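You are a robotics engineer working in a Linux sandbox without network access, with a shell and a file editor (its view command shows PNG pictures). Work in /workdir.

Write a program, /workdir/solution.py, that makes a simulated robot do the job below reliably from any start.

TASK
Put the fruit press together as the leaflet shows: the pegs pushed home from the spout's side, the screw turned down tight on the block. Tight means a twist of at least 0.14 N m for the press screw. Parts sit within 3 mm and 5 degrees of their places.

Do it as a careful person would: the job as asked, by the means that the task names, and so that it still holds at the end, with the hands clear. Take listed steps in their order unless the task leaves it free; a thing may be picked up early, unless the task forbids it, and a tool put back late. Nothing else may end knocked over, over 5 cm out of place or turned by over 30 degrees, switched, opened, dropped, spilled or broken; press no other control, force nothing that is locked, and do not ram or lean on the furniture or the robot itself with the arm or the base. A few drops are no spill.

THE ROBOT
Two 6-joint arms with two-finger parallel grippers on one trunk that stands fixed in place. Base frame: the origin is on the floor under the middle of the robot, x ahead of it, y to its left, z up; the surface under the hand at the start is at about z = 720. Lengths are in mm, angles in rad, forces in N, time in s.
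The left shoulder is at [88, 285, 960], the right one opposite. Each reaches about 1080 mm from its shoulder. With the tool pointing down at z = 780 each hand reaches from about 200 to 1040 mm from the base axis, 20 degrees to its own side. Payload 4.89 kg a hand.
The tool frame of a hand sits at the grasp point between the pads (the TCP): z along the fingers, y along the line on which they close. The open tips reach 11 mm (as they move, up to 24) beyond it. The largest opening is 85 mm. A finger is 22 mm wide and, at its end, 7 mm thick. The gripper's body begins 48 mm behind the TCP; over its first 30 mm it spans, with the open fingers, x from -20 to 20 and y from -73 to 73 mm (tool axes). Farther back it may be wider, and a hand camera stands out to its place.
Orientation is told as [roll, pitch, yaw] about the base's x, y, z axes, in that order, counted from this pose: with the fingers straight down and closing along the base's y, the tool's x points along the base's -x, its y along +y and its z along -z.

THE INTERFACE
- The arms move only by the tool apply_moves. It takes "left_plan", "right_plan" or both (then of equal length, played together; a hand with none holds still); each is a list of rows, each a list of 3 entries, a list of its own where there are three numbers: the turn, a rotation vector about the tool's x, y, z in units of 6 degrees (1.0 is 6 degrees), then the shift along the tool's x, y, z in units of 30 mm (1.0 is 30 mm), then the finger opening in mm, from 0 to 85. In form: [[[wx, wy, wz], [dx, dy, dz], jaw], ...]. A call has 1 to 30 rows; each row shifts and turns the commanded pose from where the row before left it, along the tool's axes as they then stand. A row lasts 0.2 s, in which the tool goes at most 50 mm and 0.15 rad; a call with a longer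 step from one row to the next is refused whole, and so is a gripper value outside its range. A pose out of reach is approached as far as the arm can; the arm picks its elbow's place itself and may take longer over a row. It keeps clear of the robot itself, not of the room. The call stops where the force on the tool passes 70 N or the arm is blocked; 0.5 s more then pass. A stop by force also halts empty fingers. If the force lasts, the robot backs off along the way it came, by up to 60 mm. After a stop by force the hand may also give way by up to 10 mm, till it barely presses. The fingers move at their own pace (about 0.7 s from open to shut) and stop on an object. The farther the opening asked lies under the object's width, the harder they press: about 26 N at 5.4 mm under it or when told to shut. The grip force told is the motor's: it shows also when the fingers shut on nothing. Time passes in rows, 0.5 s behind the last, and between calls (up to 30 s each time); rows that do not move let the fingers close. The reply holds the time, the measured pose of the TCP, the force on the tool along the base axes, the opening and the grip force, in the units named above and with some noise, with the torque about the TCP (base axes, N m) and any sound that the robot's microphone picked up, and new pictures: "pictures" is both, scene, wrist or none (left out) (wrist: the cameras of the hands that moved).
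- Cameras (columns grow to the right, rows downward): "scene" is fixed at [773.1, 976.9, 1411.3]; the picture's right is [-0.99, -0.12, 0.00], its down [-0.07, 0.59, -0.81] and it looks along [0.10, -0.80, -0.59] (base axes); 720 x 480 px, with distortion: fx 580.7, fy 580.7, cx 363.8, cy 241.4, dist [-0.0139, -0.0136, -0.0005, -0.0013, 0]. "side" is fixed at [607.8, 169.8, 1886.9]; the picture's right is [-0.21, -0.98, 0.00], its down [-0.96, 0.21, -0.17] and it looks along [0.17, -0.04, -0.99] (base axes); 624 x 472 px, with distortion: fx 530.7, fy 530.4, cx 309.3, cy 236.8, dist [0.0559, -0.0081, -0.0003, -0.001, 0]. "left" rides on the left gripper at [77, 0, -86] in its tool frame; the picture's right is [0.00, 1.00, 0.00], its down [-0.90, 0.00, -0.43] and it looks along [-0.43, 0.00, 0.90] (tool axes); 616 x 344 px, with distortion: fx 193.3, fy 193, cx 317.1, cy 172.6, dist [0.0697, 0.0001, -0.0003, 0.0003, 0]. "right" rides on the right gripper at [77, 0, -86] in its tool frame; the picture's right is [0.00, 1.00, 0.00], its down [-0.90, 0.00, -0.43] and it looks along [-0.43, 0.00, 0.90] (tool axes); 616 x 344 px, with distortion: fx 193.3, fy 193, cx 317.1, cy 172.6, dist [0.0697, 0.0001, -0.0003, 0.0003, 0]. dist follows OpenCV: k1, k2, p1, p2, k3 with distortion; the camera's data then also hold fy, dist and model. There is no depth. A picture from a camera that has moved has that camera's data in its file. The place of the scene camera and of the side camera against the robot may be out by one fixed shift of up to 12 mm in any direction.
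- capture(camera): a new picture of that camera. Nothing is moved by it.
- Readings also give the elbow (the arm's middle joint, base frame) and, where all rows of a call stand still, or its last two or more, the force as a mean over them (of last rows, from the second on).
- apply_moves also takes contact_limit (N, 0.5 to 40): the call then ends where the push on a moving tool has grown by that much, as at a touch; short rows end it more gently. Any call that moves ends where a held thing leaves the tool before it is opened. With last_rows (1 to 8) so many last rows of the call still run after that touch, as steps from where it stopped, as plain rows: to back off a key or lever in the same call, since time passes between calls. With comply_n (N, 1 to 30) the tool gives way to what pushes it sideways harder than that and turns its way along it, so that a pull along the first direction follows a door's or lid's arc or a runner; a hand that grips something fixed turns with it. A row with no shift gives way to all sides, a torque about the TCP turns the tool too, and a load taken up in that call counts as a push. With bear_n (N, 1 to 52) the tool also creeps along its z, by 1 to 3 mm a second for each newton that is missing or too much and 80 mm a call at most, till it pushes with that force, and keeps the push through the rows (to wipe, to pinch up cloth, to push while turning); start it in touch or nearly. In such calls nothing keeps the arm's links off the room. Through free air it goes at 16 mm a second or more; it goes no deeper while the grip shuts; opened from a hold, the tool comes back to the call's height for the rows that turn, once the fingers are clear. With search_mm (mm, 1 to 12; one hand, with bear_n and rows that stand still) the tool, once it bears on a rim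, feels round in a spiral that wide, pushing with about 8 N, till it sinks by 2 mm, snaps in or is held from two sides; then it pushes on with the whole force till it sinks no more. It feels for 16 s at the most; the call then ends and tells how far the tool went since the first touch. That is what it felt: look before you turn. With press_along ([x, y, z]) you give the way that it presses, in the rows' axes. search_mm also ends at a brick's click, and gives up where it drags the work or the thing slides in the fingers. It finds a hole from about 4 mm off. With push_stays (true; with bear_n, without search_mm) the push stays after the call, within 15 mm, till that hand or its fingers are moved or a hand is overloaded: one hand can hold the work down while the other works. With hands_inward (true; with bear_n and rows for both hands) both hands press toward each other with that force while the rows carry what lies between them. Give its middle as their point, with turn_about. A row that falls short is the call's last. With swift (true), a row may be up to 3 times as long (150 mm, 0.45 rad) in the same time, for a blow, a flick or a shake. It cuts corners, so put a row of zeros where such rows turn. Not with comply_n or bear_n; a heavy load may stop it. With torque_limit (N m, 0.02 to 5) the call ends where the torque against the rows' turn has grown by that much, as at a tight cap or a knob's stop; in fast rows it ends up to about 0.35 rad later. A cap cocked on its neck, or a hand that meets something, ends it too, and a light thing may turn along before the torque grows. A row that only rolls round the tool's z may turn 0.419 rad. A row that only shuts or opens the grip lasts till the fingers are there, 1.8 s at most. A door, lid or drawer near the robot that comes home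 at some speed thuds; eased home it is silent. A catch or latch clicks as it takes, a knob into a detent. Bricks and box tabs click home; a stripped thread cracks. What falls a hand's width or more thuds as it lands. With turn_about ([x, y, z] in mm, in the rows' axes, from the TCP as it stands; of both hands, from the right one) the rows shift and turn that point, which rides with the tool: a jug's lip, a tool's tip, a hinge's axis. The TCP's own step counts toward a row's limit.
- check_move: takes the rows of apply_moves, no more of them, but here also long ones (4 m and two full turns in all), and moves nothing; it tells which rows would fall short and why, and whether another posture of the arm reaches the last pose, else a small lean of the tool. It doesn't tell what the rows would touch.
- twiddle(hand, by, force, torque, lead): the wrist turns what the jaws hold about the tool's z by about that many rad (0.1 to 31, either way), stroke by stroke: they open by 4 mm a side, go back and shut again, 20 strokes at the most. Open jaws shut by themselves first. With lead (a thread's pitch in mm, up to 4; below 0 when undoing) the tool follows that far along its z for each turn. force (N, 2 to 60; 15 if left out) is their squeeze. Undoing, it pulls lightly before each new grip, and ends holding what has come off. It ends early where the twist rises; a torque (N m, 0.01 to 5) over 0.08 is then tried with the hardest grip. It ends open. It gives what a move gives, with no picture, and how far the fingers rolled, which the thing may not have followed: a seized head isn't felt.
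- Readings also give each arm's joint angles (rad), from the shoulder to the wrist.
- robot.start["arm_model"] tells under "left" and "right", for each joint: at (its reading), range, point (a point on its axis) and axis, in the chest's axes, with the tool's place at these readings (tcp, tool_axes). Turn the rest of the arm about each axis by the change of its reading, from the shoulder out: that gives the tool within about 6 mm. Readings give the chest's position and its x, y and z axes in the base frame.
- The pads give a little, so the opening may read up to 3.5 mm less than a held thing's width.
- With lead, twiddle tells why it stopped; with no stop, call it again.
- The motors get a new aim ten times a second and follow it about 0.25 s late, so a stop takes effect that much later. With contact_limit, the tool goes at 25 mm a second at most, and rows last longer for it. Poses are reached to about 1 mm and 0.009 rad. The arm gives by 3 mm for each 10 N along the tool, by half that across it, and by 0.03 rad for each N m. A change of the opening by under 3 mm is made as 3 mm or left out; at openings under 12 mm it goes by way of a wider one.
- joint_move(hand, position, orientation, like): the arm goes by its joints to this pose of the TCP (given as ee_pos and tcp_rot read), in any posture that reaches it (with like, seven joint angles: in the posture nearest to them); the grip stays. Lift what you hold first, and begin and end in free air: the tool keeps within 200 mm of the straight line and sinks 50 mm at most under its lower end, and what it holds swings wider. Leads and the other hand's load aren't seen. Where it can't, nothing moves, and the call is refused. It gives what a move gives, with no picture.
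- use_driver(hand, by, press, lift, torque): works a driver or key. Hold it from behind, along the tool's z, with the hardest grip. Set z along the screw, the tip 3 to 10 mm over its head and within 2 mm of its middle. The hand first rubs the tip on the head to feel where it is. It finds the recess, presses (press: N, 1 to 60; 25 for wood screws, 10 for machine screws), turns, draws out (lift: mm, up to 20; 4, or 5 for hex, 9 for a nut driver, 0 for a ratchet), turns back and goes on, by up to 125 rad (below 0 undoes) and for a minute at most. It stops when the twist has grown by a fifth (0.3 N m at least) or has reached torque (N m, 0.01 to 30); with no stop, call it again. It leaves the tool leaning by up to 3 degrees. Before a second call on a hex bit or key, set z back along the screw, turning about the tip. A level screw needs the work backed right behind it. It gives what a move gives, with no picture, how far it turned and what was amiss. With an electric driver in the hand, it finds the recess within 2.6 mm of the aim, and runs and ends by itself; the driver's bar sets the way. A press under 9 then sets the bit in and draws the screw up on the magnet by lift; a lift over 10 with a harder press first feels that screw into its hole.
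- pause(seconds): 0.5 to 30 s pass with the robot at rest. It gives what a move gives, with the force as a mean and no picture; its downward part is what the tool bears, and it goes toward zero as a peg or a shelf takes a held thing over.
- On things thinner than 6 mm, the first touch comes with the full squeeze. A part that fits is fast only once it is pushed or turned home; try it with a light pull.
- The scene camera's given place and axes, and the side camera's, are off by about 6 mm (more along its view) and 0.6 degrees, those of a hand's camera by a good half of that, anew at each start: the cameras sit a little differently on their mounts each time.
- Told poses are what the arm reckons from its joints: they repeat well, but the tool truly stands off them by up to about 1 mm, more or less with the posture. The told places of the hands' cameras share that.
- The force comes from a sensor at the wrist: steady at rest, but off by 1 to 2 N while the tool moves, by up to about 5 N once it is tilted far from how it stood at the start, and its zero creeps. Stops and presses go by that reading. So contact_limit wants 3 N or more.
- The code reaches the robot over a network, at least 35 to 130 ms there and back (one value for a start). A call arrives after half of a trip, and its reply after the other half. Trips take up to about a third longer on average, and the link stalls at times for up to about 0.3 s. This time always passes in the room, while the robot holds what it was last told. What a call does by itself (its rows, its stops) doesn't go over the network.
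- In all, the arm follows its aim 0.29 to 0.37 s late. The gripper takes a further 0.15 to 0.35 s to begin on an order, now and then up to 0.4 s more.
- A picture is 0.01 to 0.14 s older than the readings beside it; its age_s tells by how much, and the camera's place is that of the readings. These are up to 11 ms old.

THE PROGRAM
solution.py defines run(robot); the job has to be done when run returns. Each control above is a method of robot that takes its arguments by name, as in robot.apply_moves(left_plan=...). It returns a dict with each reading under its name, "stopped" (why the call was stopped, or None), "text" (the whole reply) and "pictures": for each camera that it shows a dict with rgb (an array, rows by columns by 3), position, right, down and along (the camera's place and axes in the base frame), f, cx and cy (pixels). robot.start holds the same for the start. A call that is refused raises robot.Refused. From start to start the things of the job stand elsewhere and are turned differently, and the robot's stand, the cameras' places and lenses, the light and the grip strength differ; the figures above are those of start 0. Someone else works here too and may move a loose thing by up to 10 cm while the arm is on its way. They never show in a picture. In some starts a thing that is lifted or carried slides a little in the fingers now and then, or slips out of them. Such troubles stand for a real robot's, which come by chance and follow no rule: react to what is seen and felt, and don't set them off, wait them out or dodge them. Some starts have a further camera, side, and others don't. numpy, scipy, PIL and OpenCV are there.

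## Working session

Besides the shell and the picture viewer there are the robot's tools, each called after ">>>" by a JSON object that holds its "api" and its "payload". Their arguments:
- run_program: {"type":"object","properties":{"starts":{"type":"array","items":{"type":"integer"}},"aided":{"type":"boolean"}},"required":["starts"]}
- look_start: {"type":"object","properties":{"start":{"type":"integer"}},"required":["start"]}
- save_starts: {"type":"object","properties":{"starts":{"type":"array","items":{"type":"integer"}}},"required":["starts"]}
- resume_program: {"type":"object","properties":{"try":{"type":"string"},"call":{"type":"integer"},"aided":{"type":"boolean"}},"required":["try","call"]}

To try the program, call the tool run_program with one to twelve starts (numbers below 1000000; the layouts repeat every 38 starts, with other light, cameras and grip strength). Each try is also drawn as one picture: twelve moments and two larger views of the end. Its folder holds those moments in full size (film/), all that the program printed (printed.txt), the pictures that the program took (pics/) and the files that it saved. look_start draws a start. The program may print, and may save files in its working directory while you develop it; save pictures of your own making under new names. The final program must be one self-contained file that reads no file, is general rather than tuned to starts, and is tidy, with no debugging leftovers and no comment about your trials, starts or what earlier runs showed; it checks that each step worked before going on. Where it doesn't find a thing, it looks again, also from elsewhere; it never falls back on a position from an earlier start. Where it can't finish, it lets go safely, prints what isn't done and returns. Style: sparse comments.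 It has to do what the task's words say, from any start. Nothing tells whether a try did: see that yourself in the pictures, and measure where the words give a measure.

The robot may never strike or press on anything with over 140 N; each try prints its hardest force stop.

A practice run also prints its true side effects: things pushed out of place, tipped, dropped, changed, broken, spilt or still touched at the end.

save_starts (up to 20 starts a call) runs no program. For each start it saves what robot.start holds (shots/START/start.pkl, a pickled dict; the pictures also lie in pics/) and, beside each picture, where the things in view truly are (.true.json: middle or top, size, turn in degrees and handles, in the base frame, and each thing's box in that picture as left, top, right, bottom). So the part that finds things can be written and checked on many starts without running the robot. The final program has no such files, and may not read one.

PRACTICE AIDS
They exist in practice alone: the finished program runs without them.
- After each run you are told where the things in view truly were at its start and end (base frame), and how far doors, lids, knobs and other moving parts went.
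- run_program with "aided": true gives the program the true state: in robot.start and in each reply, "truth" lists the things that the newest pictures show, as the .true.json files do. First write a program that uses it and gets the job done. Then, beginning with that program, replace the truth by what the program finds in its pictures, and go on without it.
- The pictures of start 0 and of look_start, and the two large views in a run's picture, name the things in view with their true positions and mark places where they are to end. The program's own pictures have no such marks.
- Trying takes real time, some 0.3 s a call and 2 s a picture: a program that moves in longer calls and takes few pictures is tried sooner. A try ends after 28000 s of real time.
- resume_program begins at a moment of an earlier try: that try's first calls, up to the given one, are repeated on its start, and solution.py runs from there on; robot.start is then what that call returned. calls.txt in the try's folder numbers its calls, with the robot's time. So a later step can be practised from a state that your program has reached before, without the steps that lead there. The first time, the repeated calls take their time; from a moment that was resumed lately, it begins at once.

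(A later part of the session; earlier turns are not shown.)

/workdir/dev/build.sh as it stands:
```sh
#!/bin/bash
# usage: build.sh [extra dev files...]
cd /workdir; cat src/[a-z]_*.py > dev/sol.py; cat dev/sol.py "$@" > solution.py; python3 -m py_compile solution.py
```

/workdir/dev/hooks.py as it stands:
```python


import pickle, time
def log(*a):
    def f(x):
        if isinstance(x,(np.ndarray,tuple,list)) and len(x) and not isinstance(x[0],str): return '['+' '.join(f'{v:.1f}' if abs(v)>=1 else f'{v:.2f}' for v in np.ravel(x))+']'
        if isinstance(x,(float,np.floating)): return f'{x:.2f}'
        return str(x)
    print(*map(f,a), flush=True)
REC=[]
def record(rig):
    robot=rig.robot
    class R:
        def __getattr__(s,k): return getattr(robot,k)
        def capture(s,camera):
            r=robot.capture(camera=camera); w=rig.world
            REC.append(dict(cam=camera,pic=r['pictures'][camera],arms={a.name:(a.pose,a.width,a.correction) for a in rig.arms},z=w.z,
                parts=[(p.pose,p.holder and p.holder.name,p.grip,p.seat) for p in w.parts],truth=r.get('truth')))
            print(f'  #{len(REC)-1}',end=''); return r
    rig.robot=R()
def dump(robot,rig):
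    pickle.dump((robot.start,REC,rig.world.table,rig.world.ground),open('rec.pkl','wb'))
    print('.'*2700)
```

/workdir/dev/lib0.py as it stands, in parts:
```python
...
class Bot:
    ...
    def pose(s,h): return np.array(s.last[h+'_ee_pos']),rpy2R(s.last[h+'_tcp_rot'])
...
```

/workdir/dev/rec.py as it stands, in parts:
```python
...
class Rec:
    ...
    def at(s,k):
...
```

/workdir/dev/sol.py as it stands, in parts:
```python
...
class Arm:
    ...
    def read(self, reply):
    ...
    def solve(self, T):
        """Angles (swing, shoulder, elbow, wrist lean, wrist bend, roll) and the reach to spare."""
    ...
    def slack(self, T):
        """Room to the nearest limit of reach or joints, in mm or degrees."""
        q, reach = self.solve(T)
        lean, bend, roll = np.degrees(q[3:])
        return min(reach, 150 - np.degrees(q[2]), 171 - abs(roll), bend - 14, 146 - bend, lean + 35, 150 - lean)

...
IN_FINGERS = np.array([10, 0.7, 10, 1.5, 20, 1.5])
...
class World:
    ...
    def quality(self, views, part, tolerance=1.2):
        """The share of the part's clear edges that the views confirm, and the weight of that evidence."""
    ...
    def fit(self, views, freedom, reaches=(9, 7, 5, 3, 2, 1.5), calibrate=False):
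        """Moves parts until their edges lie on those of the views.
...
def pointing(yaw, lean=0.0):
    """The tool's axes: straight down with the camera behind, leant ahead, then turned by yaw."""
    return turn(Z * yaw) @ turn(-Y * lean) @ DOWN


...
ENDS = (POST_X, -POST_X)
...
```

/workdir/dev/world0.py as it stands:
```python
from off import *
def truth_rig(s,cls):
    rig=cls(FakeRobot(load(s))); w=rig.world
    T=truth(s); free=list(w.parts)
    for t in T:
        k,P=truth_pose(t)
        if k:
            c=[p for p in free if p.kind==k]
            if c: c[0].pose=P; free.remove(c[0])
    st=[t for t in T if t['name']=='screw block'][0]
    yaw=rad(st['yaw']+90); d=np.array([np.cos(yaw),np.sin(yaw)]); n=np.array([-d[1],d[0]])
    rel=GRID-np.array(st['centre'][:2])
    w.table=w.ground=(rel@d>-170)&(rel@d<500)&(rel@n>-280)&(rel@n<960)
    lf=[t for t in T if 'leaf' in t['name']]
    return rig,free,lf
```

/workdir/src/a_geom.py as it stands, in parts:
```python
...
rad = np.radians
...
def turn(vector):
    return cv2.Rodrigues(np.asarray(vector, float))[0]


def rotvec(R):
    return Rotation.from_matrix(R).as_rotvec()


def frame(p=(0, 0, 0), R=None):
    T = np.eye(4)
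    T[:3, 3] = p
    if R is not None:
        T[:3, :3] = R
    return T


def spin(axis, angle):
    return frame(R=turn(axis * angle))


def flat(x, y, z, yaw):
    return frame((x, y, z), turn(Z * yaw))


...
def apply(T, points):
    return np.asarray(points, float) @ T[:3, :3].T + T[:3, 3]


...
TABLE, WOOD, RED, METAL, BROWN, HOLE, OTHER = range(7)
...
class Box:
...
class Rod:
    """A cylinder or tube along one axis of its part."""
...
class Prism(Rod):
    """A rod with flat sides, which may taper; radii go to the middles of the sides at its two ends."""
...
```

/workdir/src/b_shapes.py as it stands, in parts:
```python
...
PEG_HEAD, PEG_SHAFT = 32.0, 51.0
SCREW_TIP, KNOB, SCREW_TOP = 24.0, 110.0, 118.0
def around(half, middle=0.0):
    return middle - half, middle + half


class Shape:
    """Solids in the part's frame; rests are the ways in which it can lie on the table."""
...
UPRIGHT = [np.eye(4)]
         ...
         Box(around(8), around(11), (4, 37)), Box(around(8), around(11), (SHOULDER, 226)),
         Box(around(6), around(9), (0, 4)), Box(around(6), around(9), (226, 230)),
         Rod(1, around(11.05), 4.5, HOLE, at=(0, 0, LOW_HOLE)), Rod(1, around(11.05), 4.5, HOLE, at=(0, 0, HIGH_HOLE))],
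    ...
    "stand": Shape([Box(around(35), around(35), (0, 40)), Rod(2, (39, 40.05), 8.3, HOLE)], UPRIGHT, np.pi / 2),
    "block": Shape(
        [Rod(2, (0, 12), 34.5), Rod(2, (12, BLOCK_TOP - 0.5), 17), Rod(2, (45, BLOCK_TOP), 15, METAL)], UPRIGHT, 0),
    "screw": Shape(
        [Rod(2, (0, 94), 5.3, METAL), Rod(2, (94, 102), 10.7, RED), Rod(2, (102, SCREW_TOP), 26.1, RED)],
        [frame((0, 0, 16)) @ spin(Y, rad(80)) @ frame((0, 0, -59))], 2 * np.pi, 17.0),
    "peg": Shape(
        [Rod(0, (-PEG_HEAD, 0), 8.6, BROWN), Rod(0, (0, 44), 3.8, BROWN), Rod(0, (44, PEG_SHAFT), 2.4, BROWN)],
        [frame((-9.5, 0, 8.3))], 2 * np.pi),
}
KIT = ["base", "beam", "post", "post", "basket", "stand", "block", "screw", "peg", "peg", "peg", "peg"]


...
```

```bash
cd /workdir && python3 - <<'E'
s=open('src/b_shapes.py').read()
a=s.index('    "block": Shape('); b=s.index('}\nKIT')
s=s[:a]+'''    "block": Shape(
        [Rod(2, (0, 11.6), 34.5), Rod(2, (11.6, 45), 17), Rod(2, (44.5, 45.7), 15.1, METAL)], UPRIGHT, 0),
    "screw": Shape(
        [Prism(2, (0, 2), (3.5, 5), 8, METAL), Rod(2, (2, SCREW_TIP), 5.2, METAL), Rod(2, (SCREW_TIP, 94), 5.3, METAL),
         Rod(2, (94, 102.2), 11, RED), Prism(2, (102.2, 117.5), (24.3, 24.3), 6, RED)],
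        [frame((0, 0, 16.6)) @ spin(Y, rad(80)) @ frame((0, 0, -59))], 2 * np.pi, 17.0),
    "peg": Shape(
        [Prism(0, (-PEG_HEAD, -29.2), (6.3, 8.5), 8, BROWN), Prism(0, (-29.2, -0.8), (8.5, 8.5), 8, BROWN),
         Rod(0, (-0.8, 44), 3.8, BROWN), Prism(0, (44, 50.7), (3.7, 1.8), 8, BROWN)],
        [frame((-9.5, 0, 8.4))], 2 * np.pi),
'''+s[b:]
s=s.replace("Box(around(6), around(9), (0, 4)), Box(around(6), around(9), (226, 230)),","Box(around(6.5), around(9.6), (0.2, 4)), Box(around(6.5), around(9.6), (226, 229.8)),")
open('src/b_shapes.py','w').write(s)
E
dev/build.sh dev/hooks.py dev/t1.py; cd dev; cat > inhand.py <<'E'
from rec import *
sol.log=lambda *a:None
for run in ('011_start5','011_start6'):
    r=Rec(run)
    for k in range(14,len(r.R)):
        v=r.at(k); p=r.arm.held
        if not p or p.kind not in sys.argv[1:]: continue
        P=p.pose; q0=r.w.quality([v],p,0.8); out=f'{run[-1]} {k} {p.kind} q0 {q0[0]:.2f}/{q0[1]:.0f}'
        tip={'peg':(51,0,0),'post':(0,0,0),'screw':(0,0,0)}.get(p.kind,(0,0,0))
        for fr in (IN_FINGERS,np.array([.5,.3,.5,.4,.8,.4])):
            p.pose=P; r.w.fit([v],{p:fr})
            d=(apply(p.pose,tip)-apply(P,tip))@r.arm.pose[:3,:3]; a=np.degrees(rotvec(p.pose[:3,:3]@P[:3,:3].T)@r.arm.pose[:3,:3])
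            out+=' | '+' '.join(f'{x:5.1f}' for x in (*d,a[1]))+f' q{r.w.quality([v],p,0.8)[0]:.2f}'
        print(out)
E
python3 inhand.py peg post block screw | awk 'NR%2==1'
```

```text
5 15 peg q0 1.00/13 |  -0.2  -0.1   0.4   0.5 q1.00 |  -0.2  -0.1   0.2   0.2 q1.00
5 19 peg q0 0.79/13 |  -1.3  -0.2   0.2  -0.2 q1.00 |  -0.6  -0.2  -0.3  -0.0 q1.00
5 27 post q0 0.87/16 |  -0.5  -0.1  -0.3   0.2 q1.00 |  -0.5  -0.1   0.1  -0.1 q0.99
5 29 post q0 0.69/15 |  -0.4  -0.1   0.3   0.8 q0.98 |  -0.6  -0.2   0.3  -0.1 q0.99
5 33 post q0 0.92/17 |   0.4   0.2  -1.2   1.0 q1.00 |   0.2   0.3  -0.5   0.3 q1.00
5 35 post q0 0.87/17 |   0.4   0.2  -0.0   1.0 q0.93 |   0.1   0.2  -0.4   0.3 q0.93
5 39 peg q0 0.50/12 |  -0.9  -1.2   0.3  -0.8 q0.56 |   0.2  -0.3   0.2   0.0 q0.53
5 41 peg q0 0.41/4 |   1.6   0.3  -2.0  -0.2 q0.77 |   0.5   0.1   0.3   0.1 q0.82
5 45 peg q0 0.82/12 |   0.0   0.0   1.7   1.0 q0.94 |   0.1   0.0   0.5   0.3 q0.91
5 47 peg q0 0.67/5 |   0.7  -0.1  -3.8  -1.3 q1.00 |   0.1  -0.0   0.0   0.0 q0.67
5 56 block q0 0.73/7 |   4.3   0.6  -1.3   5.8 q0.95 |   0.3   0.3   0.0  -0.1 q0.75
5 58 block q0 0.44/3 |   2.3   0.5   0.7   5.0 q1.00 |   0.5   0.3   0.2  -0.0 q0.50
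5 69 peg q0 0.67/14 |  -0.5   0.1  -0.5   0.4 q1.00 |  -0.7   0.1  -0.5  -0.0 q1.00
5 73 peg q0 0.43/11 |   0.0   1.3   1.0   0.1 q0.73 |   0.3   0.2   0.3   0.0 q0.55
5 75 peg q0 0.53/12 |  -0.2   0.6   0.1  -0.5 q0.66 |   0.2   0.1   0.1  -0.1 q0.60
5 79 peg q0 0.86/13 |  -0.4   0.5   0.6   0.5 q1.00 |  -0.3   0.5   0.2   0.2 q1.00
5 83 peg q0 0.21/12 |   1.1   1.5   1.4   0.8 q0.54 |   0.6  -0.0   0.5   0.1 q0.47
5 85 peg q0 0.19/9 |   0.6   0.4   0.1  -0.3 q0.56 |   0.7   0.1   0.4   0.1 q0.62
5 87 peg q0 0.00/5 |   1.1  -0.0  -5.5  -2.3 q1.00 |   0.7  -0.0   0.4   0.1 q1.00
5 91 screw q0 0.33/27 |  -0.7   0.9  -0.1   1.2 q0.60 |   0.2   0.9   0.0   0.1 q0.63
5 95 screw q0 0.24/19 |   1.8   0.5  -2.5   0.9 q0.36 |   0.8   0.5  -1.1   0.6 q0.41
6 15 block q0 0.95/12 |  -0.1   0.0  -1.2  -2.3 q0.93 |   0.0   0.1  -0.1  -0.3 q0.95
6 19 peg q0 0.79/13 |   0.4  -0.6  -0.3  -0.2 q1.00 |   0.2  -0.4  -0.1  -0.1 q1.00
6 23 peg q0 1.00/13 |   0.9  -0.2  -0.8   1.0 q1.00 |  -0.1  -0.2  -0.1   0.0 q1.00
6 31 post q0 0.85/18 |   0.6  -0.2   0.3   0.3 q0.89 |   0.4  -0.2   0.3  -0.0 q0.89
6 33 post q0 0.72/11 |   1.0  -0.1  -0.7   1.5 q0.79 |   0.4  -0.1  -0.2   0.2 q0.66
6 37 post q0 0.73/20 |   0.6  -0.0  -0.1   0.5 q0.87 |   0.5  -0.0  -0.2   0.2 q0.86
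6 39 post q0 0.39/9 |   0.7   0.0   0.4   0.7 q0.74 |   0.5  -0.0  -0.1   0.1 q0.74
6 43 peg q0 0.29/13 |   0.5  -1.3   0.1  -0.3 q0.58 |   0.6  -0.2   0.3  -0.0 q0.48
6 45 peg q0 0.12/6 |   0.2  -0.2  -4.8  -3.1 q1.00 |   0.6  -0.1   0.3   0.0 q0.82
6 49 peg q0 0.22/13 |   2.1  -1.4  -0.4   0.7 q0.72 |   0.6  -0.4   0.3   0.0 q0.54
6 51 peg q0 0.00/5 |   2.4  -0.2  -2.1  -0.2 q0.63 |   0.9  -0.1   0.6   0.1 q1.00
6 60 block q0 0.93/6 |   2.6   0.2  -1.2   4.9 q0.63 |   0.0  -0.0  -0.1  -0.2 q1.00
6 71 peg q0 0.78/13 |   1.0  -0.0  -0.7  -0.2 q1.00 |   0.4  -0.1   0.0  -0.1 q1.00
6 73 peg q0 0.35/13 |   0.1  -0.7   0.1  -0.5 q0.59 |   0.4  -0.2   0.2  -0.1 q0.52
6 77 peg q0 0.36/12 |   1.0   0.6   0.5   0.0 q0.98 |   0.9   0.2   0.6   0.1 q1.00
6 79 peg q0 0.15/9 |   0.6  -1.2  -0.4  -0.9 q0.68 |   1.0  -0.2   0.6   0.1 q0.52
```

```bash
cd /workdir && grep '^   s ' runs/011_start6/printed.txt | cut -c1-62 | head -42; grep -B1 -A1 'probe' runs/011_start6/printed.txt | cut -c1-120 | head -16; sed -n '60,75p' runs/011_start6/calls.txt | cut -c1-150; wc -l runs/011_start*/calls.txt
```

```text
   s 53.00 [0.42 52.5 0.20] [0.16 0.15 0.00] [0.22 0.03 -0.30]
   s 50.00 [0.41 49.8 0.20] [0.05 0.73 0.10] [0.16 0.15 0.00] 
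   s 47.00 [0.11 47.0 0.10] [-0.17 0.70 0.20] [0.26 0.12 -0.20
   s 44.00 [-0.06 44.1 -0.10] [-0.21 0.29 -0.10] [0.32 -0.01 -
   s 34.00 [0.33 34.1 -0.40] [0.07 0.19 -0.20] [0.16 0.15 -0.1
   s 24.00 [0.32 23.6 0.00] [-0.61 0.65 -0.10] [0.22 0.03 -0.4
   s 14.00 [-0.42 13.9 0.00] [0.16 0.15 -0.20] [0.26 0.12 -0.2
   s 4.00 [-0.06 4.1 0.00] [-0.38 0.14 -0.50] [0.13 0.06 -0.10
   s 2.50 [-0.17 2.4 0.10] [-0.07 -0.19 0.40] [0.29 0.21 -0.10
   s 1.00 [0.32 0.48 0.00] [-0.31 0.32 -0.10] [0.16 0.15 -0.10
   s -0.50 [0.15 -0.85 -0.10] [-0.75 0.27 -0.10] [0.03 0.09 -0
   s -2.00 [0.17 -2.6 -0.10] [-0.13 -0.06 -0.10] [0.29 0.21 0.
   s -3.50 [0.21 -3.3 0.30] [-0.68 2.8 0.20] [0.13 0.06 -0.10]
   s -5.00 [0.33 -3.6 0.40] [-0.72 4.7 0.30] [0.32 -0.01 -0.20
   s -6.50 [0.54 -4.2 0.20] [0.15 6.5 0.20] [0.74 -1.8 -1.2] [
   s -8.00 [1.1 -5.2 0.30] [0.73 9.3 0.10] [0.44 -4.6 -0.30] [
   s -9.50 [1.4 -5.8 0.20] [-0.04 13.6 2.2] [0.62 -7.4 -1.8] [
   s -11.00 [1.4 -6.0 0.20] [0.92 17.4 0.50] [-0.43 -12.3 -1.2
   s -12.50 [1.5 -6.3 0.10] [0.88 20.5 0.40] [-0.26 -15.0 -1.4
   s 53.00 [-0.61 52.6 0.58] [0.00 0.00 -0.10] [-0.15 0.17 -0.
   s 50.00 [-0.58 49.3 1.1] [0.00 0.00 -0.20] [-0.13 -0.06 0.0
   s 47.00 [-0.52 46.7 0.88] [0.11 -0.26 -0.20] [0.09 -0.04 -0
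   s 44.00 [-0.89 43.9 0.98] [0.50 0.45 0.00] [0.00 0.00 0.00]
   s 34.00 [-0.58 33.3 0.58] [0.17 -0.39 0.20] [0.15 -0.17 0.0
   s 24.00 [-0.66 23.5 0.28] [0.07 0.19 0.00] [0.13 0.06 -0.20
   s 14.00 [-0.68 13.5 0.98] [0.02 0.32 -0.20] [0.04 0.09 0.00
   s 4.00 [-0.68 3.3 0.48] [0.15 0.37 0.00] [-0.09 0.04 0.10] 
   s 2.50 [-0.76 1.7 0.68] [0.39 0.17 -0.10] [0.04 0.09 -0.20]
   s 1.00 [-0.78 0.58 0.68] [0.13 0.06 0.10] [0.17 0.15 -0.10]
   s -0.50 [-0.63 0.41 0.58] [-0.10 4.4 1.0] [0.00 0.00 0.00] 
   s -2.00 [-0.88 -0.78 0.78] [-0.69 6.5 1.0] [0.08 -2.3 0.20]
   s -3.50 [-1.0 -1.2 0.78] [-1.1 10.1 1.5] [-0.15 -5.6 -0.70]
   s -5.00 [-0.65 -1.8 0.58] [-1.4 12.0 1.4] [-0.21 -7.4 -0.20
   s -6.50 [-1.0 -2.2 0.38] [-3.4 15.8 2.2] [-0.51 -11.5 -0.50
   s -8.00 [-0.95 -3.4 0.78] [-2.9 17.8 1.4] [0.57 -14.0 -2.9]
   s -9.50 [-0.89 -3.6 0.78] [-2.6 22.4 2.7] [-1.5 -19.4 0.40]
   s 53.00 [0.13 52.8 -0.39] [-0.13 -0.06 0.00] [0.03 -0.22 0.
   s 50.00 [0.18 50.0 -0.39] [-0.19 0.07 0.00] [-0.10 -0.28 0.
   s 47.00 [0.03 46.9 -0.49] [-0.13 -0.06 0.20] [-0.07 -0.19 -
   s 44.00 [0.39 44.2 -0.49] [-0.27 0.42 -0.30] [-0.16 -0.15 0
   s 34.00 [-0.06 33.9 -0.19] [-0.48 -0.14 0.10] [-0.07 -0.19 
   s 24.00 [0.42 24.1 -0.29] [0.13 0.06 0.50] [0.03 -0.22 0.20
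  line up [0.00 0.00 0.00] 0.73 0.26 [0.00 0.00]
  #67  #68  probe [0.00 0.00] 51 [0.84 -0.17 51.2] [0.34 -0.23 0.40] [0.14 0.37 0.10]
  probe [0.00 -1.0] 51 [-0.31 -1.2 50.9] [-0.01 0.54 -0.20] [-0.75 -0.57 -0.10]
  probe [0.00 1.0] 51 [0.18 0.08 50.6] [0.34 -0.23 0.20] [-0.05 0.44 0.20]
  probe [0.00 -2.0] 51 [0.65 -1.8 50.5] [-0.04 -0.09 -0.40] [0.55 -0.53 0.10]
  probe [0.00 2.0] 56 [0.05 1.7 56.7] [-0.44 -0.05 3.1] [-0.44 -2.6 0.40]
  probe [0.00 -3.0] 56 [0.27 -2.8 56.8] [0.37 -0.14 2.9] [0.35 1.8 0.40]
  probe [0.00 3.0] 57 [-0.27 2.6 57.6] [0.12 -0.26 3.6] [-1.2 -1.9 -0.40]
  probe [-1.0 0.00] 51 [-0.55 0.14 51.0] [0.40 0.49 0.20] [-0.81 0.41 0.20]
  probe [1.0 0.00] 51 [0.32 -0.40 51.2] [0.39 0.18 -0.10] [-0.53 0.30 -0.20]
  probe [-2.0 0.00] 57 [-1.8 -0.14 58.0] [0.48 0.14 4.0] [-0.72 2.9 0.00]
  probe [2.0 0.00] 51 [1.7 0.06 50.7] [-0.14 -0.37 0.10] [0.15 -0.16 0.10]
  probe [-3.0 0.00] 56 [-3.4 -0.84 58.0] [-0.12 0.26 5.9] [0.40 1.3 -0.20]
  probe [3.0 0.00] 51 [2.9 -0.53 51.2] [-0.04 -0.09 0.20] [-0.02 0.22 0.00]
  in beam 55 0.84 [1.1 -1.1 -2.8] [0.16 0.13 0.02] [0.77 0.15 55.3]
60 127.6 s apply_moves
61 129.4 s apply_moves
62 130.8 s apply_moves
63 130.9 s capture
64 134.1 s apply_moves
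65 138.5 s apply_moves
66 138.6 s capture
67 141.0 s apply_moves
68 142.4 s apply_moves
69 144.0 s apply_moves
70 145.5 s apply_moves
71 145.7 s capture
72 152.3 s apply_moves
73 152.4 s capture
74 153.4 s apply_moves
75 154.4 s apply_moves
  764 runs/011_start5/calls.txt
  614 runs/011_start6/calls.txt
  126 runs/011_start7/calls.txt
 1504 total
```

```bash
cd /workdir/dev && cat > t_site.py <<'E'
from world0 import *
rig,_,_=truth_rig(0,Job); L,R=rig.arms
print(L.upper,L.fore,L.length,L.wrist,L.offset,L.origin)
def sl(arm,site,poses): return min(arm.slack(site@T) for T in poses)
for yaw in (60,75,90,105,120):
  print('yaw',yaw,' cols y=-150..150; entries post(L)/beam(L)/peg(best)/drop(R)/turn(best)')
  for x in (690,720,750,780,810,840):
    row=[]
    for y in (-150,-75,0,75,150):
        site=flat(x,y,720,rad(yaw)); A=-np.pi/2
        post=sl(L,site,[frame((e,0,z),pointing(A,rad(55))) for e in ENDS for z in (132,185)])
        beam=max(sl(L,site,[frame((0,0,z),pointing(a,rad(l))) for z in (205,275)]) for a in (0,np.pi) for l in (0,15,-15))
        peg=min(max(sl(a,site,[frame((e,yy,z),pointing(A,rad(22))) for yy in (40,105)]) for a in (L,R)) for e in ENDS for z in (35,224))
        drop=max(sl(R,site,[frame((0,0,z),pointing(A+b,rad(35))) for z in (320,360)]) for b in (0,.5))
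        tr=max(a.solve(site@frame((0,0,350),pointing(0)))[1] for a in (L,R))
        row.append('/'.join(f'{v:3.0f}' for v in (post,beam,peg,drop,tr)))
    print(x,'  '.join(row))
E
python3 t_site.py
```

```text
424.9418211533345 392.06878006287354 242.00943 99.99347891570399 -133.97402 [ 60.2 419.8 960.1]
yaw 60  cols y=-150..150; entries post(L)/beam(L)/peg(best)/drop(R)/turn(best)
690  46/ 41/ 52/ 47/145   49/ 58/ 44/ 43/117   42/ 57/ 37/ 39/ 82   37/ 56/ 35/ 36/117   29/ 56/ 29/ 34/145
720  48/ 18/ 52/ 47/121   52/ 58/ 48/ 43/ 93   47/ 57/ 42/ 40/ 60   41/ 56/ 36/ 37/ 93   34/ 56/ 34/ 35/121
750  49/ -5/ 53/ 47/ 97   53/ 34/ 53/ 44/ 69   52/ 57/ 47/ 40/ 37   45/ 56/ 40/ 38/ 70   38/ 56/ 35/ 35/ 97
780  50/-29/ 53/ 48/ 72   54/  9/ 55/ 44/ 45   58/ 43/ 52/ 41/ 13   50/ 56/ 44/ 38/ 45   43/ 56/ 37/ 36/ 72
810  51/-53/ 54/ 48/ 46   55/-16/ 56/ 45/ 21   59/ 21/ 57/ 42/-10   54/ 51/ 49/ 39/ 21   48/ 56/ 42/ 30/ 46
840  52/-77/ 49/ 48/ 21   56/-41/ 56/ 45/ -4   59/ -3/ 58/ 42/-35   54/ 34/ 54/ 39/ -4   49/ 51/ 47/  8/ 21
yaw 75  cols y=-150..150; entries post(L)/beam(L)/peg(best)/drop(R)/turn(best)
690  32/ 58/ 45/ 46/145   35/ 61/ 41/ 52/117   39/ 61/ 38/ 49/ 82   33/ 59/ 37/ 46/117   29/ 58/ 32/ 43/145
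720  33/ 36/ 46/ 50/121   37/ 61/ 46/ 53/ 93   41/ 61/ 39/ 50/ 60   38/ 59/ 38/ 47/ 93   34/ 58/ 34/ 44/121
750  34/ 12/ 46/ 55/ 97   38/ 52/ 48/ 54/ 69   42/ 61/ 43/ 50/ 37   43/ 59/ 38/ 47/ 70   39/ 58/ 34/ 44/ 97
780  35/-11/ 47/ 58/ 72   39/ 27/ 48/ 54/ 45   43/ 60/ 48/ 51/ 13   48/ 59/ 42/ 48/ 45   44/ 58/ 39/ 45/ 72
810  36/-35/ 46/ 58/ 46   40/  2/ 49/ 55/ 21   44/ 34/ 51/ 51/-10   49/ 59/ 48/ 48/ 21   49/ 57/ 44/ 46/ 46
840  37/-59/ 46/ 59/ 21   41/-23/ 49/ 55/ -4   45/  8/ 51/ 52/-35   50/ 34/ 53/ 49/ -4   55/ 54/ 49/ 27/ 21
yaw 90  cols y=-150..150; entries post(L)/beam(L)/peg(best)/drop(R)/turn(best)
690  19/ 63/ 40/ 47/145   22/ 62/ 41/ 51/117   25/ 62/ 43/ 58/ 82   30/ 61/ 41/ 56/117   27/ 61/ 40/ 53/145
720  20/ 51/ 41/ 50/121   23/ 62/ 42/ 55/ 93   27/ 62/ 43/ 60/ 60   31/ 61/ 42/ 57/ 93   31/ 61/ 41/ 54/121
750  21/ 28/ 37/ 55/ 97   24/ 62/ 42/ 60/ 69   28/ 62/ 44/ 61/ 37   32/ 61/ 42/ 57/ 70   36/ 61/ 37/ 54/ 97
780  22/  4/ 37/ 60/ 72   25/ 43/ 43/ 65/ 45   29/ 62/ 47/ 61/ 13   33/ 61/ 43/ 58/ 45   38/ 61/ 36/ 55/ 72
810  23/-19/ 41/ 63/ 46   26/ 18/ 46/ 65/ 21   30/ 51/ 49/ 62/-10   34/ 61/ 46/ 59/ 21   38/ 61/ 41/ 56/ 46
840  13/-44/ 46/ 63/ 21   27/ -7/ 47/ 65/ -4   31/ 25/ 49/ 62/-35   35/ 52/ 47/ 59/ -4   39/ 61/ 46/ 37/ 21
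yaw 105  cols y=-150..150; entries post(L)/beam(L)/peg(best)/drop(R)/turn(best)
690   9/ 65/ 32/ 47/145   11/ 65/ 37/ 52/117   14/ 64/ 38/ 58/ 82   17/ 63/ 41/ 66/117   21/ 58/ 45/ 63/145
720  10/ 63/ 34/ 52/121   12/ 64/ 38/ 56/ 93   15/ 64/ 39/ 62/ 60   18/ 63/ 46/ 65/ 93   22/ 62/ 46/ 64/121
750  11/ 40/ 33/ 55/ 97   13/ 64/ 38/ 58/ 69   16/ 63/ 43/ 61/ 37   19/ 63/ 48/ 64/ 70   23/ 62/ 46/ 65/ 97
780   7/ 17/ 39/ 59/ 72   14/ 57/ 42/ 58/ 45   17/ 63/ 48/ 61/ 13   20/ 63/ 48/ 64/ 45   24/ 62/ 47/ 65/ 72
810 -13/ -7/ 44/ 59/ 46   15/ 32/ 48/ 57/ 21   18/ 63/ 51/ 61/-10   21/ 63/ 49/ 63/ 21   25/ 62/ 46/ 60/ 46
840 -33/-31/ 49/ 60/ 21   16/  7/ 53/ 57/ -4   18/ 40/ 51/ 60/-35   22/ 63/ 49/ 63/ -4   25/ 62/ 46/ 37/ 21
yaw 120  cols y=-150..150; entries post(L)/beam(L)/peg(best)/drop(R)/turn(best)
690   3/ 63/ 29/ 47/145    4/ 64/ 35/ 51/117    6/ 65/ 37/ 58/ 82    8/ 61/ 44/ 57/117   11/ 56/ 52/ 59/145
720   0/ 63/ 34/ 50/121    5/ 65/ 36/ 55/ 93    6/ 66/ 42/ 61/ 60    9/ 65/ 48/ 58/ 93   11/ 61/ 52/ 59/121
750 -18/ 48/ 35/ 55/ 97    5/ 65/ 40/ 60/ 69    7/ 66/ 47/ 62/ 37    9/ 65/ 53/ 58/ 70   12/ 64/ 53/ 58/ 97
780 -38/ 26/ 37/ 60/ 72    6/ 65/ 44/ 66/ 45    8/ 66/ 52/ 62/ 13   10/ 65/ 55/ 59/ 45   13/ 64/ 53/ 58/ 72
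810 -58/  2/ 42/ 63/ 46   -3/ 42/ 49/ 66/ 21    8/ 66/ 57/ 63/-10   11/ 65/ 56/ 59/ 21   13/ 64/ 54/ 57/ 46
840 -78/-22/ 47/ 62/ 21  -25/ 17/ 54/ 66/ -4    9/ 51/ 58/ 63/-35   11/ 65/ 56/ 60/ -4   14/ 64/ 49/ 37/ 21
```

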